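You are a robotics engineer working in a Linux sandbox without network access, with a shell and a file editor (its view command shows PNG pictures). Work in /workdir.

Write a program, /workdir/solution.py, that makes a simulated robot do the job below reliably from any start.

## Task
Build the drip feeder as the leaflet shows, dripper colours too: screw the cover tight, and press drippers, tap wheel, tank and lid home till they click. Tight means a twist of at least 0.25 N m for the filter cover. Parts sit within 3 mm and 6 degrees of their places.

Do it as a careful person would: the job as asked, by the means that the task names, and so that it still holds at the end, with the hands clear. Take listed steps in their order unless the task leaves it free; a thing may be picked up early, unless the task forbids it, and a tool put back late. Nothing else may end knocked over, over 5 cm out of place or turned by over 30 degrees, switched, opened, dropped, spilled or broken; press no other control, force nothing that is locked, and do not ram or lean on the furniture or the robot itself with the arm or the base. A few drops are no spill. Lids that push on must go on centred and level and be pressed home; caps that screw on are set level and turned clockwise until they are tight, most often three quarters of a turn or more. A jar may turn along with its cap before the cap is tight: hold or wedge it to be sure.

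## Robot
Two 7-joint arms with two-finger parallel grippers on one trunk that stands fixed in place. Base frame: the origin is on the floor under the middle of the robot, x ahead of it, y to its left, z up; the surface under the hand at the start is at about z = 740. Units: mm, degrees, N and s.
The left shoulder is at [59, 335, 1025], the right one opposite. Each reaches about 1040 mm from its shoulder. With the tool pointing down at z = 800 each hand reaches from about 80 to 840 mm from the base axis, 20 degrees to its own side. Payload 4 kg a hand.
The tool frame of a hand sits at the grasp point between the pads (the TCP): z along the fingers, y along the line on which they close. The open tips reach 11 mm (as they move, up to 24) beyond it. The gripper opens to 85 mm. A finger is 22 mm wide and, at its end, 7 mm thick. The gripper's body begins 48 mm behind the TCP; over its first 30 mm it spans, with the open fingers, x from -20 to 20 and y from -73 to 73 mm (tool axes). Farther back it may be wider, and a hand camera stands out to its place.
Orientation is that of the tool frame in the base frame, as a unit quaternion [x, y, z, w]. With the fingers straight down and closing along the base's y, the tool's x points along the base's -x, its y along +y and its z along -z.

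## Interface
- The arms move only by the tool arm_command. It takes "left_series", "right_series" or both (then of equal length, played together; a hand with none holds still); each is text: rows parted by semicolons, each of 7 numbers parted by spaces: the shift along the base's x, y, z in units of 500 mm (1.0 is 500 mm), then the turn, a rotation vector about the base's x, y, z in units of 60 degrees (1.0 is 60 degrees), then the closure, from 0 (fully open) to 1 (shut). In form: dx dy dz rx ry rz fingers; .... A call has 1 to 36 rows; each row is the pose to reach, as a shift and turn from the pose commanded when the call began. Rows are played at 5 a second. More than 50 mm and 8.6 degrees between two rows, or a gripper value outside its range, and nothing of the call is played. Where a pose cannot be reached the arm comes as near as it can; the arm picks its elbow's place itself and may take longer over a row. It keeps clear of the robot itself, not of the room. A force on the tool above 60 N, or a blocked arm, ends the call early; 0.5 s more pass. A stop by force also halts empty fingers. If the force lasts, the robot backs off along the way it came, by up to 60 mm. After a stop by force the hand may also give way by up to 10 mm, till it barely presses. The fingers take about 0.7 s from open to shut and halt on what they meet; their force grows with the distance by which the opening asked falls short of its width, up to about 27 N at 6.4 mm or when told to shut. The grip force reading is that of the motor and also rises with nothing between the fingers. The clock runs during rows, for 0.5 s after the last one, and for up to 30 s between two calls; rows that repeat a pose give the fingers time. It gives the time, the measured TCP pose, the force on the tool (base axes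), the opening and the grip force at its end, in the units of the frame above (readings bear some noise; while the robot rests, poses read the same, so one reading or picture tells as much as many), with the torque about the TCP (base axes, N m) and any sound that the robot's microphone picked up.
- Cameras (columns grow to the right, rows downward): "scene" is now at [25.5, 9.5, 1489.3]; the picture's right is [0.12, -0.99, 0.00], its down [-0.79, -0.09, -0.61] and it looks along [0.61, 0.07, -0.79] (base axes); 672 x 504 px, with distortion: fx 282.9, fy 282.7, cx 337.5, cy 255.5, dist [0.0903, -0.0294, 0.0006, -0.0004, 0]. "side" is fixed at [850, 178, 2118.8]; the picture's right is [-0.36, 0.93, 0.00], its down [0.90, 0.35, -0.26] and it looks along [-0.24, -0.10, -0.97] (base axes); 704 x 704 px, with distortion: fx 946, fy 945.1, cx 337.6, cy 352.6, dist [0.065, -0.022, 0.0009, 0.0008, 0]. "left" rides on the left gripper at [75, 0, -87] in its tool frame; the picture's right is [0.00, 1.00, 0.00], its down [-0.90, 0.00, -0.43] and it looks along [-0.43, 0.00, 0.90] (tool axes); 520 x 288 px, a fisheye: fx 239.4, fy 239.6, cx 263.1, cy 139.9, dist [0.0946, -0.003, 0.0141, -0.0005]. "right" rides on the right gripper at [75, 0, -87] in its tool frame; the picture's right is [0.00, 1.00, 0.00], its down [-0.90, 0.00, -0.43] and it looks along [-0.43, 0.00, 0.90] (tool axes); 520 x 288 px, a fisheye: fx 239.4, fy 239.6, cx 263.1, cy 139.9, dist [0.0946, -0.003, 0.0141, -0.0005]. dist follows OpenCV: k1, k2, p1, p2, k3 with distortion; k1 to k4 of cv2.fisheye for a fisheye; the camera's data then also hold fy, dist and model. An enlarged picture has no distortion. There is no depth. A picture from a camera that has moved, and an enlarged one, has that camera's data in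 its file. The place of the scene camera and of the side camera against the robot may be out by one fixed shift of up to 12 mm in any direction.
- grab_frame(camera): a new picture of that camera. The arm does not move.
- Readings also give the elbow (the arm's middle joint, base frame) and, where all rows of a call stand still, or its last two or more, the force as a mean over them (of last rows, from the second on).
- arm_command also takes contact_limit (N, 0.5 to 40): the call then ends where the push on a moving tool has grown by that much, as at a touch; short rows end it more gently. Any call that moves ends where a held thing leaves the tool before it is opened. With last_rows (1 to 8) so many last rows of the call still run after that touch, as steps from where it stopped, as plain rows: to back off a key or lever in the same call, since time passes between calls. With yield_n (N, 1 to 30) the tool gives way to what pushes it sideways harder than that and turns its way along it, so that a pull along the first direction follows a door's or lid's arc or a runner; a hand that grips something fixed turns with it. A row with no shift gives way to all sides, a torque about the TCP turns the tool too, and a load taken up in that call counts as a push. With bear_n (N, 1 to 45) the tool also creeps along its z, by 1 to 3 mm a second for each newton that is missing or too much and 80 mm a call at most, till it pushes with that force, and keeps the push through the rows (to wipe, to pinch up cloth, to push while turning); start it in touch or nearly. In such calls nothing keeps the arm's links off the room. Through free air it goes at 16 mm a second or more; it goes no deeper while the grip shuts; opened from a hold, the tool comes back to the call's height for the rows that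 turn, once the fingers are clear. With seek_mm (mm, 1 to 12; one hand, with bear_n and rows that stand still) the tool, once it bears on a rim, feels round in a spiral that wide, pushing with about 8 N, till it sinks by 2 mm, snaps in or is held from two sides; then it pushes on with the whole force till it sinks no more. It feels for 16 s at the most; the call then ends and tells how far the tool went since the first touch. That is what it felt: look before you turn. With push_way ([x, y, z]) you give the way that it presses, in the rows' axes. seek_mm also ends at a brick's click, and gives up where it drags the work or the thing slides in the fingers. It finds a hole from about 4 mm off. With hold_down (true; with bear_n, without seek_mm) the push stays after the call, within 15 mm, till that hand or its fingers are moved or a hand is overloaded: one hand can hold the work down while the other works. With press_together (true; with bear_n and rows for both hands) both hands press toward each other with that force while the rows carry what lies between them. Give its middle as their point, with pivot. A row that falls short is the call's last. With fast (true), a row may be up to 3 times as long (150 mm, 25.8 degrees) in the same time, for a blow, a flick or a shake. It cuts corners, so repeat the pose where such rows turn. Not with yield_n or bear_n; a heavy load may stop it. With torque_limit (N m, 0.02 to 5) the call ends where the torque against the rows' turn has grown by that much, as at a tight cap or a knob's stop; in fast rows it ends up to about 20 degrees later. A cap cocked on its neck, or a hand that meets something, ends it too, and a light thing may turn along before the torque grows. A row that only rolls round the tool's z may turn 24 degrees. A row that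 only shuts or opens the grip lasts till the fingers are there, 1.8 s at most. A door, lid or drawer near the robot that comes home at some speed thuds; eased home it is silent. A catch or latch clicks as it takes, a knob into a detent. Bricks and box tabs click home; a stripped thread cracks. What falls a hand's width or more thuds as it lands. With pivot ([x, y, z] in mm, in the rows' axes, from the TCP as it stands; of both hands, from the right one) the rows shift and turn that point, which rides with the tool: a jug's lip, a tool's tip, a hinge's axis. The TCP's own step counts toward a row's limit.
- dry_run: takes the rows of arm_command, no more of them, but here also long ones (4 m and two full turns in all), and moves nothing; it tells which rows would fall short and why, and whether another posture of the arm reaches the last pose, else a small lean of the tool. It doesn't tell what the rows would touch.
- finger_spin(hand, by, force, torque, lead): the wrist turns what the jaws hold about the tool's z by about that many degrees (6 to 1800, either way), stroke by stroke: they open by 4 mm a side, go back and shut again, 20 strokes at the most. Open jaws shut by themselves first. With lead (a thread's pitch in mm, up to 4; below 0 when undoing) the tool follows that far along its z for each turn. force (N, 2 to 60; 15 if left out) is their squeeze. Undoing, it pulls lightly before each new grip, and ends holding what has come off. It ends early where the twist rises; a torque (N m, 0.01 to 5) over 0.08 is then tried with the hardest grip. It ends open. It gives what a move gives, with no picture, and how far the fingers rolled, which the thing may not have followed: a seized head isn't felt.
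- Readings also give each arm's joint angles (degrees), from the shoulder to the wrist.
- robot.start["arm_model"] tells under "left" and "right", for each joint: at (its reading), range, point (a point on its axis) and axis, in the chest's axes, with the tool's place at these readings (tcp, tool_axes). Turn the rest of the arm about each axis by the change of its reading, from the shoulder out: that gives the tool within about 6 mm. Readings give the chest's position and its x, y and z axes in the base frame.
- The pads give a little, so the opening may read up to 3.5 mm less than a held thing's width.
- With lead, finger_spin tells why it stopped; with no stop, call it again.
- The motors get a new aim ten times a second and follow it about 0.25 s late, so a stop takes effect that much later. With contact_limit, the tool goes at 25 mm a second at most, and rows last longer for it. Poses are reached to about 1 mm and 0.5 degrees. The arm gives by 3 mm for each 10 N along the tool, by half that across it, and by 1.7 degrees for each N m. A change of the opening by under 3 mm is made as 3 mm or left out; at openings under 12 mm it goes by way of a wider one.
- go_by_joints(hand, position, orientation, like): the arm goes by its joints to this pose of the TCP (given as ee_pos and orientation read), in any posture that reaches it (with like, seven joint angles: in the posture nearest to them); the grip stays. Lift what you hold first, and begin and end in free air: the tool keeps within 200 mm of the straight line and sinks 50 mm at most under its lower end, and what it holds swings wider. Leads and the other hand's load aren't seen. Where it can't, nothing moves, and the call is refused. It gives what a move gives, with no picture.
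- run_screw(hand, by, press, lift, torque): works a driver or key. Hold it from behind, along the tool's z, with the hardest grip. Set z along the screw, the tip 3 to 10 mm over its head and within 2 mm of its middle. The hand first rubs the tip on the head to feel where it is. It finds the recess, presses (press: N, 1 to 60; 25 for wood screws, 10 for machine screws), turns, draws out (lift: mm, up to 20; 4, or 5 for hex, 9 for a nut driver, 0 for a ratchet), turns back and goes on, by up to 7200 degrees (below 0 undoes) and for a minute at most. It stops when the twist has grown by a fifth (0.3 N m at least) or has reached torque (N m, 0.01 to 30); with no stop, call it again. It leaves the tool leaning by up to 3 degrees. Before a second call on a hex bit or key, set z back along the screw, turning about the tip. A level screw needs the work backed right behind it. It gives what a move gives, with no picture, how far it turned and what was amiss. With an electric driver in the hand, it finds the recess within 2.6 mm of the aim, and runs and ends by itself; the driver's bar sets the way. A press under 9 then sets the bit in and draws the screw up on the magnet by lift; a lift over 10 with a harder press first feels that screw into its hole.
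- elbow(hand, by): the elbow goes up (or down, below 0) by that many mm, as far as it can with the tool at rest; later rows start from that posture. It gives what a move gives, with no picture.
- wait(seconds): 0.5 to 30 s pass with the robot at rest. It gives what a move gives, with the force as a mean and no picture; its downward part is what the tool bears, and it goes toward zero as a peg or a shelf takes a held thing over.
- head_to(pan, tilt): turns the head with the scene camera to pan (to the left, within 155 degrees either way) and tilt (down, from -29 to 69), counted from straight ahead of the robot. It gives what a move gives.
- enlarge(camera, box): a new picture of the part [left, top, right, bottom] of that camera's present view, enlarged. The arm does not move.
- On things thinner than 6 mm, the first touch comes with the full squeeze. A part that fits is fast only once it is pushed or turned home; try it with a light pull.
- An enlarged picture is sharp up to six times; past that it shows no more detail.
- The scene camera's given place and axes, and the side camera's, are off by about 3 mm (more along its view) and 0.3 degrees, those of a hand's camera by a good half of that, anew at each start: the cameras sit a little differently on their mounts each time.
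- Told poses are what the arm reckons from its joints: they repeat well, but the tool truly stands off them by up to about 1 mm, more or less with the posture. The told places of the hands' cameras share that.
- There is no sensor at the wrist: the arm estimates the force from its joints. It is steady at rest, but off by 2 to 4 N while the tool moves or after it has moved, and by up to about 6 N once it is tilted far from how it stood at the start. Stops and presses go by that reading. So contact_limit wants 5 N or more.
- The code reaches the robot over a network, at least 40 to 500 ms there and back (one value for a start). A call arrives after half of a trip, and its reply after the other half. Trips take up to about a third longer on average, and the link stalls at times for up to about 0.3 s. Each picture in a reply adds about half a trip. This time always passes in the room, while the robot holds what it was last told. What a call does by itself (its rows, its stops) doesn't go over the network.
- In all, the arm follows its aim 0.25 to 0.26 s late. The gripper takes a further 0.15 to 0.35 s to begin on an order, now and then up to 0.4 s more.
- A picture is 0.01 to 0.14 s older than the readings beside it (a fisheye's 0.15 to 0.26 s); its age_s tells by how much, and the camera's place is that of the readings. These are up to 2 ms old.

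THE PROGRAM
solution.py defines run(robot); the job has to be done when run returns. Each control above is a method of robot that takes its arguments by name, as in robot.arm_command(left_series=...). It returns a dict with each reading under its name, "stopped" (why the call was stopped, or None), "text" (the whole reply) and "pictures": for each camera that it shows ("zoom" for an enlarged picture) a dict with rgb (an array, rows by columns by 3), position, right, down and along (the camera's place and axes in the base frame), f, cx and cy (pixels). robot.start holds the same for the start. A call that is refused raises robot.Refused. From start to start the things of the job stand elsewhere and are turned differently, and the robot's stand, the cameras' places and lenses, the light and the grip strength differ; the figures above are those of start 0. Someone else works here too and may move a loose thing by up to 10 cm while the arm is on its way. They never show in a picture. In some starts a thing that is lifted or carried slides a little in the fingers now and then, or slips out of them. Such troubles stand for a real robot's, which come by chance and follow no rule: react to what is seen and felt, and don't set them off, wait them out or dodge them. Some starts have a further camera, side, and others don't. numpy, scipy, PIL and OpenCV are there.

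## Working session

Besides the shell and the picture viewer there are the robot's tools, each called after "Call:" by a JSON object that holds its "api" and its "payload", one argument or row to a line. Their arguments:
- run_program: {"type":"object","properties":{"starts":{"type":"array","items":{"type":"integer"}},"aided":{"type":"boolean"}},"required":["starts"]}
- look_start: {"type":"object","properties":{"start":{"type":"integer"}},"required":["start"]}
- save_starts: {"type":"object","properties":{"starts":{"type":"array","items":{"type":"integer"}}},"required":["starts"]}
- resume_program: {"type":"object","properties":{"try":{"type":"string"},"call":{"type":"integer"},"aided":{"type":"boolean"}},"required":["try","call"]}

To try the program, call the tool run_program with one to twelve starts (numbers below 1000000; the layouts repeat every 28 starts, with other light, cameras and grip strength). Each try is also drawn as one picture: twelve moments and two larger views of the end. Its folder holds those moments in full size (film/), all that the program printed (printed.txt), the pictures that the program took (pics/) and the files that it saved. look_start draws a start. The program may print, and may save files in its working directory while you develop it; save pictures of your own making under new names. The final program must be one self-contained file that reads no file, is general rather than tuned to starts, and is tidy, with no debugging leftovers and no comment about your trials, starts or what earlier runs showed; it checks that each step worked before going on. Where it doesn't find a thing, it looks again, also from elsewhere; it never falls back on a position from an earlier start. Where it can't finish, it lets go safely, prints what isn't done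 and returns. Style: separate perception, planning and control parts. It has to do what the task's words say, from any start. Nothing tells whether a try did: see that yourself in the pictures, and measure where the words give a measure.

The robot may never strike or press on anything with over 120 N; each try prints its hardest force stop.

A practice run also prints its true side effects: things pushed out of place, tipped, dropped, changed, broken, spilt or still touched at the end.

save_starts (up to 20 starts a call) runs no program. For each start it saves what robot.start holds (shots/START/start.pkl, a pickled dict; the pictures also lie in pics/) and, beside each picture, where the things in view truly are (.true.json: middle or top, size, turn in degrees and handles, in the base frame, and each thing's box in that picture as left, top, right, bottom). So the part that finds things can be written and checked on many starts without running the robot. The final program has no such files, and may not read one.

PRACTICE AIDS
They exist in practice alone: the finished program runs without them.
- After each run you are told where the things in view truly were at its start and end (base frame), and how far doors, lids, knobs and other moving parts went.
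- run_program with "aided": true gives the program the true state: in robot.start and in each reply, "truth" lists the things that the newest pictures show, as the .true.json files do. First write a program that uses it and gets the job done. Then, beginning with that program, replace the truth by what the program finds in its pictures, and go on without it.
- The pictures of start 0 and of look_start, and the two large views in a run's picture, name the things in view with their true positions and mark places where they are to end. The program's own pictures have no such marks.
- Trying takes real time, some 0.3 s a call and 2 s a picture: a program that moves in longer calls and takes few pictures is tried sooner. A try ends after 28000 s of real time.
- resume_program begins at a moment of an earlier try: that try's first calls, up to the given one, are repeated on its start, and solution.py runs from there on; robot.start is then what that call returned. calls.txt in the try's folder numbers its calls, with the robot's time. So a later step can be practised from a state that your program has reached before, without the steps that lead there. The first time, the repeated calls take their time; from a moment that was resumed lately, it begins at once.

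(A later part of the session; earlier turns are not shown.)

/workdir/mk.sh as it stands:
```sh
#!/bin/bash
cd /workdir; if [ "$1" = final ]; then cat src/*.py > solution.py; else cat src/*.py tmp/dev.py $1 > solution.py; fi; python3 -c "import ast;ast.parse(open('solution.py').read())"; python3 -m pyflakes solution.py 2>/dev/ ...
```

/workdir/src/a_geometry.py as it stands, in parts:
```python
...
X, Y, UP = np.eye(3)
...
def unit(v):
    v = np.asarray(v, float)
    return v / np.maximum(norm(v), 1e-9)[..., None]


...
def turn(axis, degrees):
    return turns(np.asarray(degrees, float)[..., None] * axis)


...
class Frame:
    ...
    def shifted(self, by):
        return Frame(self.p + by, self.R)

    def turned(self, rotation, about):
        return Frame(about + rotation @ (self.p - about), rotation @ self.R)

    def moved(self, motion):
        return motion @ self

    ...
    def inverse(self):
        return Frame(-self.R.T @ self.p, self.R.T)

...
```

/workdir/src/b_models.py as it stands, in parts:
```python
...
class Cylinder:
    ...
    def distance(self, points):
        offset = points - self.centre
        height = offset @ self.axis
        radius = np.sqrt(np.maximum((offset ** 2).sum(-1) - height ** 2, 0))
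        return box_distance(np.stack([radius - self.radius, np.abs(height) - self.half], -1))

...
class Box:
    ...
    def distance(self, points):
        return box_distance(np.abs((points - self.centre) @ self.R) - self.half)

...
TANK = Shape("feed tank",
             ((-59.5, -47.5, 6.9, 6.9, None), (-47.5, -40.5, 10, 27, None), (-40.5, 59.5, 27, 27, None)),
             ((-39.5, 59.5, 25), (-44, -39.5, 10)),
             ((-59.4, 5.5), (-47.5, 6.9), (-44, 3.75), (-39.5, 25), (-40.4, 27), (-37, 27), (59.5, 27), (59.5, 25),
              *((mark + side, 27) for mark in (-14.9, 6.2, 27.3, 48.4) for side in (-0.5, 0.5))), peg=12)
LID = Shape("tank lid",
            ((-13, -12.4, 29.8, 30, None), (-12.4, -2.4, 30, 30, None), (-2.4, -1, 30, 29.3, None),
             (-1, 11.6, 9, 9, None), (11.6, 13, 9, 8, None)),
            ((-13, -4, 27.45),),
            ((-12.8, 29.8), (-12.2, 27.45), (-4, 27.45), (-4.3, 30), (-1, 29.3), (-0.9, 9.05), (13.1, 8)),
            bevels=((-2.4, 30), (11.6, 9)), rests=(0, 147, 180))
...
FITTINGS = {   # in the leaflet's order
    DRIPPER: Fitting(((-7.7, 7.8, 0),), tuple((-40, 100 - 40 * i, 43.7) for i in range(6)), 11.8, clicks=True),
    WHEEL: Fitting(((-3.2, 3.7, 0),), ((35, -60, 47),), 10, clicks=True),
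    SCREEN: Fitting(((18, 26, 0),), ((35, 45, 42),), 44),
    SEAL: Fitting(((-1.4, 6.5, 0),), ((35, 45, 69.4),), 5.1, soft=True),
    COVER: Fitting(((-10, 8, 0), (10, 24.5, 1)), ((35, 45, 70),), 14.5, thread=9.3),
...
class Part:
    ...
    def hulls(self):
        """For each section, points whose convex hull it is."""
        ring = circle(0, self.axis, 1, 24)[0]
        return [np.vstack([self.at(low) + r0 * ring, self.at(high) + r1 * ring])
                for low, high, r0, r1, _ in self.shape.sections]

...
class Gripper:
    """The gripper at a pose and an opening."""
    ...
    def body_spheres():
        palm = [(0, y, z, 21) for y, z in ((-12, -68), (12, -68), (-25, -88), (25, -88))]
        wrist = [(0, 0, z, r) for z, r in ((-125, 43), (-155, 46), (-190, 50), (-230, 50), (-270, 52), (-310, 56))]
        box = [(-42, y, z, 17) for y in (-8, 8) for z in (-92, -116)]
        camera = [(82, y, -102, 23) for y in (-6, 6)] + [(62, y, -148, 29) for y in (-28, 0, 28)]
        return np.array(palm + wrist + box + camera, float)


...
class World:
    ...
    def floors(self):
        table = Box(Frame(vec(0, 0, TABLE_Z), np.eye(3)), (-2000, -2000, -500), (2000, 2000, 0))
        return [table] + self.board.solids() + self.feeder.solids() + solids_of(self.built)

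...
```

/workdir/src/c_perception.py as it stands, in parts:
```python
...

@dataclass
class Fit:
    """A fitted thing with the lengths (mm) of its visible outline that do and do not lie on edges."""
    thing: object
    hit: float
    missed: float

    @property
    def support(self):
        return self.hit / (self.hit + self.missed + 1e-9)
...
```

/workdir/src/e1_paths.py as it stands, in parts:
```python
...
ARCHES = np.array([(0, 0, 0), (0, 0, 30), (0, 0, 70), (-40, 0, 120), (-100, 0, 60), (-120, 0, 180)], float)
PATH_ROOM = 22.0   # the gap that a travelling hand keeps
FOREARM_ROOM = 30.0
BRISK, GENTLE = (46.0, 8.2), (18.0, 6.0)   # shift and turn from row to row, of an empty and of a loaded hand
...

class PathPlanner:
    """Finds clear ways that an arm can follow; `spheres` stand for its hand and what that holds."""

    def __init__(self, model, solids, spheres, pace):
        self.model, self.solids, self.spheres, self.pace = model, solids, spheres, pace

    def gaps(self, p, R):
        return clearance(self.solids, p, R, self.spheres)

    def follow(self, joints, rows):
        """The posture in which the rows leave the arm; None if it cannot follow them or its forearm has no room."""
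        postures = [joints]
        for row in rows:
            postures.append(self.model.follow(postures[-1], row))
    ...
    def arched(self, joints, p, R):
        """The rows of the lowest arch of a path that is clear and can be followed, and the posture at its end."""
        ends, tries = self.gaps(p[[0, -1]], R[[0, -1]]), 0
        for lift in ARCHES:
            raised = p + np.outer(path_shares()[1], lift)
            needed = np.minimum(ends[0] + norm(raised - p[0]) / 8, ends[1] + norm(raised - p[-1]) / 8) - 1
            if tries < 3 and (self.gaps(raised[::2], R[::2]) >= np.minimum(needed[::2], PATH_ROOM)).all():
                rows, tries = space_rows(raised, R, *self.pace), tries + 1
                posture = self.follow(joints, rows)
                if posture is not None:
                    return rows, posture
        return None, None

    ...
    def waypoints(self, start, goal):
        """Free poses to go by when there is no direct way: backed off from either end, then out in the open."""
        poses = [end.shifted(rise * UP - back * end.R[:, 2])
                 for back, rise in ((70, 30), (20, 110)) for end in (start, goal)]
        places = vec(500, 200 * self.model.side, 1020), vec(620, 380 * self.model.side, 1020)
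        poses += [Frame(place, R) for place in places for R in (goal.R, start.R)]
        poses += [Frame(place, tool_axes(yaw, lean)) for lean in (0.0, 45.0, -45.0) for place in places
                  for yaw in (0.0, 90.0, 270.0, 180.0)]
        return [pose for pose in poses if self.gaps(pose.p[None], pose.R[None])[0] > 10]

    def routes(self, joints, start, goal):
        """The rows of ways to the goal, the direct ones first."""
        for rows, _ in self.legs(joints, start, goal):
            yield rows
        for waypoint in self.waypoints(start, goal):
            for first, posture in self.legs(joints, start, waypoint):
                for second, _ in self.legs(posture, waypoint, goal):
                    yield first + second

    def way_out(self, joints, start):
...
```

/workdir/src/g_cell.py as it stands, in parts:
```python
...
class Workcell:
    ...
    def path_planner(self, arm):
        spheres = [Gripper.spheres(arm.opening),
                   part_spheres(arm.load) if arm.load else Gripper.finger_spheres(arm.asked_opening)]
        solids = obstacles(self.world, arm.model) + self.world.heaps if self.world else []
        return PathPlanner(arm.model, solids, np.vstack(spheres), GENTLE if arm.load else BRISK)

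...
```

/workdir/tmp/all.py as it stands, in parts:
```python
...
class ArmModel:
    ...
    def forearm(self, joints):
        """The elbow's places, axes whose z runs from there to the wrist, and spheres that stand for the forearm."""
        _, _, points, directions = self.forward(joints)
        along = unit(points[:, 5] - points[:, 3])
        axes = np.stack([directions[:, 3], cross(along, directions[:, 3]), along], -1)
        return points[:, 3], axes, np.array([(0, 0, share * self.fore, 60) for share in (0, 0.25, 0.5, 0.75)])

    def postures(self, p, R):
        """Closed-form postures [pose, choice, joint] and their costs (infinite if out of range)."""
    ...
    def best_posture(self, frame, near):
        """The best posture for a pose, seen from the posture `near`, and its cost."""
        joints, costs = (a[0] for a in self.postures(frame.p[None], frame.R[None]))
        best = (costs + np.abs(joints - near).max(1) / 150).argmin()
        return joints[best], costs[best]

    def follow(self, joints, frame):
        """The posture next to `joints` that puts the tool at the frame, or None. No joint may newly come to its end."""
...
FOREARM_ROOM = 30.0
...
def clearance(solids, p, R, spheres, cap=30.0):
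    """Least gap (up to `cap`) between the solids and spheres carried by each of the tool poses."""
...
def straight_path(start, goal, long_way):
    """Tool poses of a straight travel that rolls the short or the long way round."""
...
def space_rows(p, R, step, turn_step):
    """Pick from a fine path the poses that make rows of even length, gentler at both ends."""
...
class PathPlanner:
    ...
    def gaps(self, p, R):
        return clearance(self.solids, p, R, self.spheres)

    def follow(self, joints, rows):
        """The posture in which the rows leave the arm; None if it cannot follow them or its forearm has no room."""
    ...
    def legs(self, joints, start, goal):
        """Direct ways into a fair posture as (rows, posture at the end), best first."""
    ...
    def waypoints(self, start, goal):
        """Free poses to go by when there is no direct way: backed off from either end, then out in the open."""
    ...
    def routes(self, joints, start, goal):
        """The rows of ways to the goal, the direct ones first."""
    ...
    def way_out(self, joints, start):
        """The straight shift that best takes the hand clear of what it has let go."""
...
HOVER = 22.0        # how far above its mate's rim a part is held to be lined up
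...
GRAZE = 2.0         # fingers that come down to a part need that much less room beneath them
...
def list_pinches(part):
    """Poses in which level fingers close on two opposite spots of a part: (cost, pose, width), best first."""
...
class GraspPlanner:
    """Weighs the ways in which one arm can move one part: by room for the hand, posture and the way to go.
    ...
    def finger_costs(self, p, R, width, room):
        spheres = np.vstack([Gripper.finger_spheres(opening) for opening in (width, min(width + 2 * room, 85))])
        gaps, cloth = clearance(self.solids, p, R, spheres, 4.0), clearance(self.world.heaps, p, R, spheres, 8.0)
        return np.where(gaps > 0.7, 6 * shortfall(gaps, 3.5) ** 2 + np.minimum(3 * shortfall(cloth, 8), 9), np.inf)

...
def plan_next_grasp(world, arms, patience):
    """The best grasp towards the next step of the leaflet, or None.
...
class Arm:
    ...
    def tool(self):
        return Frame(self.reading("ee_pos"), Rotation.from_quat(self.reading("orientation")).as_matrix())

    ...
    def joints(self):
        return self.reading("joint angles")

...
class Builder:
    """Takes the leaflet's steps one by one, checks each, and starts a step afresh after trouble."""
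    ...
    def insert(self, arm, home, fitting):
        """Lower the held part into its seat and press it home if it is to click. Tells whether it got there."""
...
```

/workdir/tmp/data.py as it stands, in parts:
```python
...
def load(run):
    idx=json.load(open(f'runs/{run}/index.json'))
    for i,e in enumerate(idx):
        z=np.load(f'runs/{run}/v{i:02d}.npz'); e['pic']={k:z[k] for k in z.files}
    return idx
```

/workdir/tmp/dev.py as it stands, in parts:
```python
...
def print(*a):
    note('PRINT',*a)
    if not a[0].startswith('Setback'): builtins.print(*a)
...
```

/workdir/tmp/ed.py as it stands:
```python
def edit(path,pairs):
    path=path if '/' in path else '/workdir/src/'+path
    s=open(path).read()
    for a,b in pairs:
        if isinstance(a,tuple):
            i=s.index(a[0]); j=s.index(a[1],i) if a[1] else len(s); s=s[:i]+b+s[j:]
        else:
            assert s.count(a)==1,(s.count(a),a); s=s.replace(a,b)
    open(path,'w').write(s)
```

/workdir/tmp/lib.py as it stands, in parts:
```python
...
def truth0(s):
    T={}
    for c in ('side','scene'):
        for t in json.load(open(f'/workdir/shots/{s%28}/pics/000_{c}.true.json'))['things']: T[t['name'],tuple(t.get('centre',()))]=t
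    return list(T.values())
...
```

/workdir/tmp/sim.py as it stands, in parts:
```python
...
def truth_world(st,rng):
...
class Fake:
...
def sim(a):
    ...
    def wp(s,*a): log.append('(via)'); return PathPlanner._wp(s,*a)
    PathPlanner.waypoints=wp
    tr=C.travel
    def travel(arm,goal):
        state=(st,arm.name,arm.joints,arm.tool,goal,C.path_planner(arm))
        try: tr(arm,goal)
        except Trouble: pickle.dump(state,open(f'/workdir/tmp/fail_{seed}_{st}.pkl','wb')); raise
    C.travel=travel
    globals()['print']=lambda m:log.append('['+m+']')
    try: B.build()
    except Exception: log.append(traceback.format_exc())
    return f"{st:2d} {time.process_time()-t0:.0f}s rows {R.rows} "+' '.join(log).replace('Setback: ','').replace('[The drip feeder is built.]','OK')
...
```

```bash
cd /workdir && cat > tmp/t221.py <<'E'
import sys; sys.path.insert(0,'/workdir/tmp')
from sim import *
st=25
rng=np.random.default_rng(0)
R=Fake(st); R.log=[]; B=Builder(R); C=B.cell; R.arms={a.name:a for a in C.arms}; W=truth_world(st,rng); C.world=W
s=pickle.load(open('/workdir/runs/028_start221/state.pkl','rb'))
C.link.readings.update({k:v for k,v in s.items() if k.startswith(('left','right'))})
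lid=[p for p in W.loose if p.shape is LID][0]
W.built=W.seats[:-1]; W.seats=W.seats[-1:]; W.loose=[]
arm=C.arms[1]; arm.asked_opening=0
lid.centre=lid.centre+50*UP
arm.load=lid.moved(arm.tool.inverse())
print(arm.tool.p,arm.tool.R,arm.joints,arm.load.centre)
P=C.path_planner(arm)
print('gap here',P.gaps(arm.tool.p[None],arm.tool.R[None]))
print('forearm',clearance(P.solids,*P.model.forearm(arm.joints[None]),FOREARM_ROOM))
for so in P.solids:
    g=clearance([so],arm.tool.p[None],arm.tool.R[None],P.spheres,60)[0]
    if g<60: print(type(so).__name__,so.centre,g)
seat=W.seats[0]
home=arm.tool.shifted(seat.centre-lid.centre)
hover=(FITTINGS[LID].entry+HOVER)*UP
for yaw in range(0,360,30):
    goal=home.turned(turn(UP,float(yaw)),seat.centre).shifted(hover)
    t=time.process_time(); r=next(P.routes(arm.joints,arm.tool,goal),None)
    print(yaw,'cost',round(float(arm.model.best_posture(goal,arm.joints)[1]),1),'direct',len(P.legs(arm.joints,arm.tool,goal)),r and len(r),round(time.process_time()-t,1))
for w in P.waypoints(arm.tool,goal)[:6]: print('wp',w.p,len(P.legs(arm.joints,arm.tool,w)),arm.model.best_posture(w,arm.joints)[1])
print('way out',P.way_out(arm.joints,arm.tool))
E
cd tmp && python3 t221.py
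```

```text
[692.3  58.6 839.2] [[ 0.18  0.98  0.03]
 [ 0.97 -0.18  0.17]
 [ 0.17  0.   -0.99]] [ 25.5  70.7 -15.7  24.3   7.5  79.4  48.6] [-3.9   0.61 25.91]
gap here [20.08]
forearm [30.]
Box [  0.   0. 490.] 38
Box [590. -40. 745.] 28
Box [557.   -40.   754.15] 47
Cylinder [592.   5. 784.] 53
Cylinder [592.     5.   811.75] 50
Cylinder [592.     5.   828.83] 52
Cylinder [592.     5.   837.08] 56
Cylinder [592.   5. 847.] 41
Cylinder [592.    5.  900.5] 20
Box [839.19 -40.   870.26] 58
0 cost 0.0 direct 0 None 4.9
30 cost 0.0 direct 0 None 5.1
60 cost 0.4 direct 0 None 5.1
90 cost inf direct 0 None 5.1
120 cost inf direct 0 None 5.0
150 cost inf direct 0 None 5.3
180 cost inf direct 0 None 5.1
210 cost 0.5 direct 0 None 5.0
240 cost 0.1 direct 0 None 4.7
270 cost 0.0 direct 0 None 4.5
300 cost 0.0 direct 0 None 4.5
330 cost 0.0 direct 0 None 4.8
wp [690.15  47.01 938.2 ] 0 inf
wp [ 583.54   -3.96 1110.7 ] 0 0.1160305713366532
wp [691.69  55.29 968.91] 0 inf
wp [ 589.01    2.44 1141.41] 0 0.5391689771660546
wp [ 500. -200. 1020.] 0 0.03685472030135556
wp [ 500. -200. 1020.] 0 0.012345679012345678
way out [ 0.  0. 60.]
```

```bash
cd /workdir && python3 - <<'E'
import sys
sys.path.insert(0,'/workdir/tmp')
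from ed import edit
edit('src/e1_paths.py',[('''        """Free poses to go by when there is no direct way: backed off from either end, then out in the open."""
        poses = [end.shifted(rise * UP - back * end.R[:, 2])
                 for back, rise in ((70, 30), (20, 110)) for end in (start, goal)]
''','''        """Free poses to go by when there is no direct way: behind or beside either end, then out in the open."""
        poses = [end.shifted(rise * UP - back * end.R[:, 2])
                 for back, rise in ((70, 30), (20, 110)) for end in (start, goal)]
        poses += [end.shifted(20 * UP + 130 * turn(UP, yaw) @ unit((self.model.shoulder - end.p) * (X + Y)))
                  for yaw in (45.0, -45.0, 80.0, -80.0) for end in (start, goal)]
''')])
E
cd tmp && python3 t221.py | tail -20
```

```text
Box [839.19 -40.   870.26] 58
0 cost 0.0 direct 0 None 6.0
30 cost 0.0 direct 0 None 5.8
60 cost 0.4 direct 0 None 5.6
90 cost inf direct 0 None 5.9
120 cost inf direct 0 None 5.8
150 cost inf direct 0 None 5.9
180 cost inf direct 0 None 5.5
210 cost 0.5 direct 0 None 5.4
240 cost 0.1 direct 0 None 5.6
270 cost 0.0 direct 0 None 5.3
300 cost 0.0 direct 0 None 4.9
330 cost 0.0 direct 0 None 5.0
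wp [690.15  47.01 938.2 ] 0 inf
wp [ 583.54   -3.96 1110.7 ] 0 0.1160305713366532
wp [691.69  55.29 968.91] 0 inf
wp [ 589.01    2.44 1141.41] 0 0.5391689771660546
wp [662.11 -67.85 859.2 ] 0 0.012345679012345678
wp [ 562.47 -121.78 1031.7 ] 0 0.012345679012345678
way out [ 0.  0. 60.]
```

```bash
cd /workdir/tmp && cat >> t221.py <<'E'
print('---')
for w in P.waypoints(arm.tool,goal)[:12]:
    p,R_=straight_path(arm.tool,w,False)
    ends=P.gaps(p[[0,-1]],R_[[0,-1]])
    g=P.gaps(p[::8],R_[::8])
    rows=space_rows(p,R_,*P.pace)
    print(w.p,'ends',ends,'min gap',g.min().round(1),'follow',P.follow(arm.joints,rows) is not None,'legs',len(P.legs(arm.joints,arm.tool,w)))
E
sed -i 's/^for yaw in range(0,360,30):/for yaw in (0,):/' t221.py; python3 t221.py | tail -14
```

```text
way out [ 0.  0. 60.]
---
[690.15  47.01 938.2 ] ends [20.08 30.  ] min gap 15.6 follow True legs 0
[ 589.15   -6.99 1110.7 ] ends [20.08 30.  ] min gap -10.6 follow True legs 0
[691.69  55.29 968.91] ends [20.08 30.  ] min gap 19.3 follow False legs 0
[ 590.69    1.29 1141.41] ends [20.08 30.  ] min gap 0.5 follow True legs 0
[662.11 -67.85 859.2 ] ends [20.08 28.57] min gap -13.4 follow True legs 0
[ 562.49 -122.17 1031.7 ] ends [20.08 30.  ] min gap -18.7 follow True legs 0
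[ 464.53   33.41 1031.7 ] ends [20.08 30.  ] min gap -18.8 follow True legs 0
[740.09 -62.3  859.2 ] ends [20.08 23.87] min gap 12.9 follow True legs 0
[ 640.41 -115.77 1031.7 ] ends [20.08 30.  ] min gap -6.9 follow True legs 0
[606.04 155.86 859.2 ] ends [20.08 30.  ] min gap 14.1 follow True legs 0
[ 503.98  100.91 1031.7 ] ends [20.08 30.  ] min gap 6.3 follow True legs 0
[ 500. -200. 1020.] ends [20.08 30.  ] min gap -30.0 follow True legs 0
```

```bash
cd /workdir && python3 - <<'E'
import sys
sys.path.insert(0,'/workdir/tmp')
from ed import edit
edit('src/e1_paths.py',[
('''PATH_ROOM = 22.0   # the gap that a travelling hand keeps
''','''PATH_ROOM, NARROW_ROOM = 22.0, 10.0   # the gap that a travelling hand keeps: as a rule, and for want of another way
'''),
('''class PathPlanner:
    """Finds clear ways that an arm can follow; `spheres` stand for its hand and what that holds."""

    def __init__(self, model, solids, spheres, pace):
        self.model, self.solids, self.spheres, self.pace = model, solids, spheres, pace
''','''@dataclass
class PathPlanner:
    """Finds clear ways that an arm can follow; `spheres` stand for its hand and what that holds."""
    model: ArmModel
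    solids: list
    spheres: np.ndarray
    pace: tuple
    room: float = PATH_ROOM
'''),
('np.minimum(needed[::2], PATH_ROOM)','np.minimum(needed[::2], self.room)'),
('''        """The rows of ways to the goal, the direct ones first."""
        for rows, _ in self.legs(joints, start, goal):
            yield rows
        for waypoint in self.waypoints(start, goal):
            for first, posture in self.legs(joints, start, waypoint):
                for second, _ in self.legs(posture, waypoint, goal):
                    yield first + second
''','''        """The rows of ways to the goal: the direct ones first, and narrow ones, at a gentle pace, last."""
        for rows, _ in self.legs(joints, start, goal):
            yield rows
        for waypoint in self.waypoints(start, goal):
            for first, posture in self.legs(joints, start, waypoint):
                for second, _ in self.legs(posture, waypoint, goal):
                    yield first + second
        if self.room > NARROW_ROOM:
            yield from replace(self, pace=GENTLE, room=NARROW_ROOM).routes(joints, start, goal)
''')])
E
cd tmp; sed -i 's/^for yaw in (0,):/for yaw in range(0,360,30):/' t221.py; python3 t221.py | grep "^[0-9]* cost"
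```

```text
0 cost 0.0 direct 0 29 5.9
30 cost 0.0 direct 0 32 7.1
60 cost 0.4 direct 0 38 7.3
90 cost inf direct 0 None 16.2
120 cost inf direct 0 None 17.1
150 cost inf direct 0 None 16.3
180 cost inf direct 0 None 15.6
210 cost 0.5 direct 0 39 7.9
240 cost 0.1 direct 0 34 7.4
270 cost 0.0 direct 0 30 5.9
300 cost 0.0 direct 0 19 5.9
330 cost 0.0 direct 0 19 6.1
```

```bash
cd /workdir && ./mk.sh final; md5sum solution.py; awk 'length>120' solution.py | wc -l; nproc; cd tmp && timeout 570 python3 sim.py 7 > sim7.txt 2>&1; wc -l sim7.txt; grep -c "OK" sim7.txt; grep "\[\|SHORT\|Trace" sim7.txt | cut -c1-400
```

```text
702e4f4b798e3a4bd619bf3d95f2d003  solution.py
0
2
16 sim7.txt
0
```

```bash
cd /workdir/tmp && cut -c1-250 sim7.txt
```

```text
 1 72s rows 1516 green R5 green R5 (via) (via) red drR5 blue dR5 red dr~L2 red drL5 blue d~L2 blue dR5 tap whR1 filterL3 orangeL3 filterL0 feed tL3 tank lL2 (via)
 0 92s rows 1784 red drR5 green L7 red dr~R1 red drR5 green ~R1 green R4 blue dR5 blue d~L4 blue dR5 (via) tap whR1 filterR4 orangeR3 filterL1 (via) feed tL2 (via) tank lL2 (via) (via)
 2 83s rows 1411 red drL4 blue dR5 green R6 (via) red drR7 blue d~R3 blue dR5 green ~L4 green R4 tap whR1 filterR3 orangeR3 filterL1 feed tR2 tank lL2
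 3 56s rows 1429 green R5 red drR5 blue dL5 blue dR5 red dr~R4 red drR5 green ~R3 green L5 tap whR2 filterR3 orangeR3 filterR1 feed tL2 tank lL2
 5 49s rows 1446 green R5 blue dR5 blue dL5 green R7 red dr~R1 red drR5 red dr~R3 red drR5 (via) tap whR1 filterL6 orangeL3 filterL1 feed tL2 tank lL2
 4 58s rows 1392 green R2 blue dR5 red drR8 red dr~R1 red drL5 (via) blue d~R3 blue dR5 green ~R1 green R6 tap whR1 filterL3 orangeL3 filterL1 feed tL2 tank lL2
 7 51s rows 1249 green R5 green R5 red drR5 blue dR6 (via) red drL7 (via) blue d~R3 blue dR5 tap whR3 filterR3 orangeR3 filterL1 feed tL2 tank lL2
 6 84s rows 1535 green R5 blue dL5 red drL6 blue dR7 (via) (via) green ~R1 (via) green R7 (via) (via) red dr~R3 (via) red drR7 tap whR1 filterL3 (via) orangeL3 filterL1 feed tL3 tank lL1
 9 43s rows 1434 red drR4 green R5 red drR5 green R7 blue dR8 (via) blue d~L2 blue dL5 tap whR1 filterL4 (via) orangeL3 filterL0 feed tL2 tank lL2 (via)
 8 72s rows 1621 red drR5 green R5 green R7 (via) blue d~L4 blue dL5 red dr~R4 (via) red drR6 (via) blue d~L4 blue dR5 tap whR1 filterL3 orangeL3 filterL1 feed tL2 tank lL1 (via) (via)
11 52s rows 1485 blue dR4 red drR6 blue dL7 (via) green R8 (via) red dr~L2 red drL6 green ~R3 green R6 tap whR1 filterL3 orangeL3 filterL1 feed tL2 tank lL2
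10 65s rows 1482 blue dR2 red drL4 red drR4 green ~R1 green L5 blue d~R1 (via) blue dR4 green ~R1 green R6 tap whR1 filterR3 orangeR3 filterR0 feed tL2 (via) tank lL2
12 68s rows 1208 blue dR2 green R4 red drR5 red dr~R2 red drR4 green ~R3 green R4 blue d~L4 blue dR5 tap whR1 filterL3 orangeL3 filterL0
13 71s rows 1583 blue dR5 red drR6 green R6 red dr~R1 red drR6 (via) green ~R4 (via) green R6 blue d~R2 blue dR7 tap whR1 filterL3 (via) orangeL3 filterL0 feed tL2 tank lL2
14 48s rows 1363 red drR4 green L5 blue dR5 red dr~R1 red drR5 blue d~R2 blue dR4 green ~R4 green R4 tap whR1 filterL3 orangeL4 filterL1 feed tL2 (via) tank lL2 (via)
15 50s rows 1437 blue dR5 red drR4 green L5 blue dR6 red dr~R1 red drL6 green ~L1 green R4 tap whR2 filterL3 orangeL3 filterR1 feed tL2 tank lL2
```

```bash
cd /workdir/tmp && sed -i "s/    globals()\['print'\]=lambda m:log.append('\['+m+'\]')/    Builder.build.__globals__['print']=lambda m:log.append('['+m+']')/" sim.py && grep -n "'print'" sim.py && timeout 500 python3 sim.py 7 12 | cut -c1-900
```

```text
90:    Builder.build.__globals__['print']=lambda m:log.append('['+m+']')
12 79s rows 1208 blue dR2 green R4 red drR5 red dr~R2 red drR4 green ~R3 green R4 blue d~L4 blue dR5 tap whR1 filterL3 orangeL3 filterL0 [the feed tank is not found, or not within reach.] [the feed tank is not found, or not within reach.] [the feed tank is not found, or not within reach.] [the feed tank is not found, or not within reach.] [the feed tank is not found, or not within reach.] [the feed tank is not found, or not within reach.] [Not done: feed tank, tank lid.]
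```

```bash
cd /workdir/tmp && cat > t12.py <<'E'
import sys; sys.path.insert(0,'/workdir/tmp')
from sim import *
st=12
print([t for t in truth0(st) if t['name']=='feed tank'])
for seed in (7,1,2,3,4,5):
    rng=np.random.default_rng(seed*100+st)
    R=Fake(st); R.log=[]; B=Builder(R); C=B.cell; R.arms={a.name:a for a in C.arms}; W=truth_world(st,rng); C.world=W
    tank=[p for p in W.loose if p.shape is TANK][0]
    W.built=W.seats[:-2]; W.seats=W.seats[-2:]; W.loose=[p for p in W.loose if p.shape in (TANK,LID)]
    g=plan_next_grasp(W,C.arms,0)
    print(seed,tank.centre,tank.axis,g and (g.arm.name,g.seat is not None,g.cost),'heap gap',min(h.distance(np.vstack(tank.hulls())).min() for h in W.heaps).round(),'floor gap',min(s.distance(np.vstack(tank.hulls())).min() for s in W.floors()).round())
E
python3 t12.py; ls ../runs | grep -E "start(12|208|1020|96)$"
```

```text
[{'name': 'feed tank', 'centre': [895.0, 309.0, 767.0], 'size': [54.0, 54.0, 119.0], 'yaw': -84.0, 'tilt': 90, 'foot_top_z': [731.0, 804.0], 'box': [245, 181, 264, 213]}]
7 [895. 309. 767.] [0.99 0.1  0.  ] None heap gap 193.0 floor gap 0.0
1 [895. 309. 767.] [-0.1   0.99  0.  ] ('left', True, np.float64(2.7078401546252495)) heap gap 158.0 floor gap 0.0
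2 [895. 309. 767.] [0.99 0.1  0.  ] None heap gap 193.0 floor gap 0.0
3 [895. 309. 767.] [-0.1   0.99  0.  ] ('left', True, np.float64(2.7078401546252495)) heap gap 158.0 floor gap 0.0
4 [895. 309. 767.] [ 0.1  -0.99  0.  ] ('left', True, np.float64(2.7794669296383003)) heap gap 159.0 floor gap 0.0
5 [895. 309. 767.] [ 0.1  -0.99  0.  ] ('left', True, np.float64(2.7794669296383003)) heap gap 159.0 floor gap 0.0
018_start12
019_start12
020_start12
025_start208
```

```bash
cd /workdir/tmp && cat > t12.py <<'E'
import sys; sys.path.insert(0,'/workdir/tmp')
from sim import *
st=12; seed=7
rng=np.random.default_rng(seed*100+st)
R=Fake(st); R.log=[]; B=Builder(R); C=B.cell; R.arms={a.name:a for a in C.arms}; W=truth_world(st,rng); C.world=W
tank=[p for p in W.loose if p.shape is TANK][0]
W.built=W.seats[:-2]; W.seats=W.seats[-2:]; W.loose=[p for p in W.loose if p.shape in (TANK,LID)]
print(W.table,W.leaflet.centre,W.board.centre, C.arms[0].model.upper,C.arms[0].model.fore,C.arms[0].model.hand)
P=GraspPlanner(W,C.arms[0],tank)
seen=set()
for cost,tool,width in list_pinches(tank):
    key=tuple(tool.R[:,2].round(1))+tuple(tool.R[:,1].round(0))
    if key in seen or tool.R[0,2]<0.2: continue
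    seen.add(key)
    p,R_=tool.p[None],tool.R[None]
    print(round(cost,1),tool.p,tool.R[:,2],tool.R[:,1],'w',round(width),'fing',P.finger_costs(p+GRAZE*UP,R_,width,2.8),'body',clearance(P.solids,p,R_,Gripper.body_spheres(),20.),'posture',P.arm.model.postures(p,R_)[1].min().round(1))
    if len(seen)>24: break
E
python3 t12.py
```

```text
[[ 280. -695.]
 [1080. -695.]
 [1080.  815.]
 [ 280.  815.]] [864.  60. 740.] [690.  60. 750.] 420.7180821394072 314.4238254110253 309.50009949895
0.7 [890.63 308.54 779.08] [ 0.34  0.04 -0.94] [ 0.1  -0.99  0.  ] w 54 fing [inf] body [11.45] posture 0.5
0.7 [890.63 308.54 779.08] [ 0.34  0.04 -0.94] [-0.1   0.99  0.  ] w 54 fing [inf] body [20.] posture 1.2
1.2 [888.23 308.29 781.33] [ 0.64  0.07 -0.77] [ 0.1  -0.99  0.  ] w 54 fing [inf] body [20.] posture 0.0
1.2 [888.23 308.29 781.33] [ 0.64  0.07 -0.77] [-0.1   0.99  0.  ] w 54 fing [inf] body [16.04] posture 0.0
1.6 [886.81 308.14 777.65] [ 0.81  0.09 -0.57] [ 0.1  -0.99  0.  ] w 54 fing [inf] body [10.33] posture 0.0
1.6 [890.93 307.92 778.55] [ 0.33  0.09 -0.94] [ 0.28 -0.96  0.  ] w 56 fing [inf] body [17.44] posture inf
1.6 [890.93 307.92 778.55] [ 0.33  0.09 -0.94] [-0.28  0.96  0.  ] w 56 fing [inf] body [17.44] posture inf
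1.9 [885.76 308.03 778.3 ] [ 0.92  0.1  -0.37] [ 0.1  -0.99  0.  ] w 54 fing [inf] body [-7.61] posture 0.6
2.1 [886.32 309.23 778.59] [ 0.33 -0.08 -0.94] [0.24 0.97 0.  ] w 61 fing [inf] body [20.] posture 1.1
2.1 [886.32 309.23 778.59] [ 0.33 -0.08 -0.94] [-0.24 -0.97  0.  ] w 61 fing [inf] body [0.54] posture 0.4
3.6 [897.06 307.72 776.18] [ 0.28  0.2  -0.94] [ 0.59 -0.81  0.  ] w 71 fing [inf] body [3.2] posture inf
3.6 [897.06 307.72 776.18] [ 0.28  0.2  -0.94] [-0.59  0.81  0.  ] w 71 fing [inf] body [3.2] posture inf
4.4 [889.75 307.59 784.36] [ 0.62  0.18 -0.77] [ 0.28 -0.96  0.  ] w 56 fing [inf] body [20.] posture 0.0
4.4 [889.75 307.59 784.36] [ 0.62  0.18 -0.77] [-0.28  0.96  0.  ] w 56 fing [inf] body [20.] posture 0.0
4.4 [889.57 309.29 784.36] [ 0.64 -0.04 -0.77] [-0.07 -1.    0.  ] w 56 fing [inf] body [20.] posture 0.2
4.4 [889.57 309.29 784.36] [ 0.64 -0.04 -0.77] [0.07 1.   0.  ] w 56 fing [inf] body [16.79] posture 0.2
4.4 [878.71 306.74 768.61] [ 0.66  0.48 -0.57] [ 0.59 -0.81  0.  ] w 71 fing [inf] body [19.98] posture 0.0
4.4 [878.59 307.82 768.61] [ 0.75 -0.33 -0.57] [-0.41 -0.91  0.  ] w 71 fing [inf] body [-0.02] posture 0.7
4.7 [878.72 306.75 765.31] [ 0.75  0.54 -0.37] [ 0.59 -0.81  0.  ] w 71 fing [inf] body [-6.17] posture 0.0
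4.7 [878.6  307.82 765.31] [ 0.85 -0.38 -0.37] [-0.41 -0.91  0.  ] w 71 fing [inf] body [-19.95] posture 0.7
4.8 [886.91 309.49 781.22] [ 0.82 -0.06 -0.57] [-0.07 -1.    0.  ] w 56 fing [inf] body [12.67] posture 0.2
4.8 [887.19 306.83 781.22] [ 0.79  0.23 -0.57] [ 0.28 -0.96  0.  ] w 56 fing [inf] body [20.] posture 0.0
4.8 [889.2  309.44 779.75] [ 0.59 -0.26 -0.77] [0.41 0.91 0.  ] w 70 fing [inf] body [12.18] posture 0.5
4.8 [889.2  309.44 779.75] [ 0.59 -0.26 -0.77] [-0.41 -0.91  0.  ] w 70 fing [inf] body [20.] posture 0.2
4.8 [889.41 307.36 779.75] [ 0.52  0.38 -0.77] [ 0.59 -0.81  0.  ] w 70 fing [inf] body [18.58] posture 0.0
```

```bash
cd /workdir && ./mk.sh final; cp solution.py old/final_v3.py; md5sum solution.py
```

```text
702e4f4b798e3a4bd619bf3d95f2d003  solution.py
```

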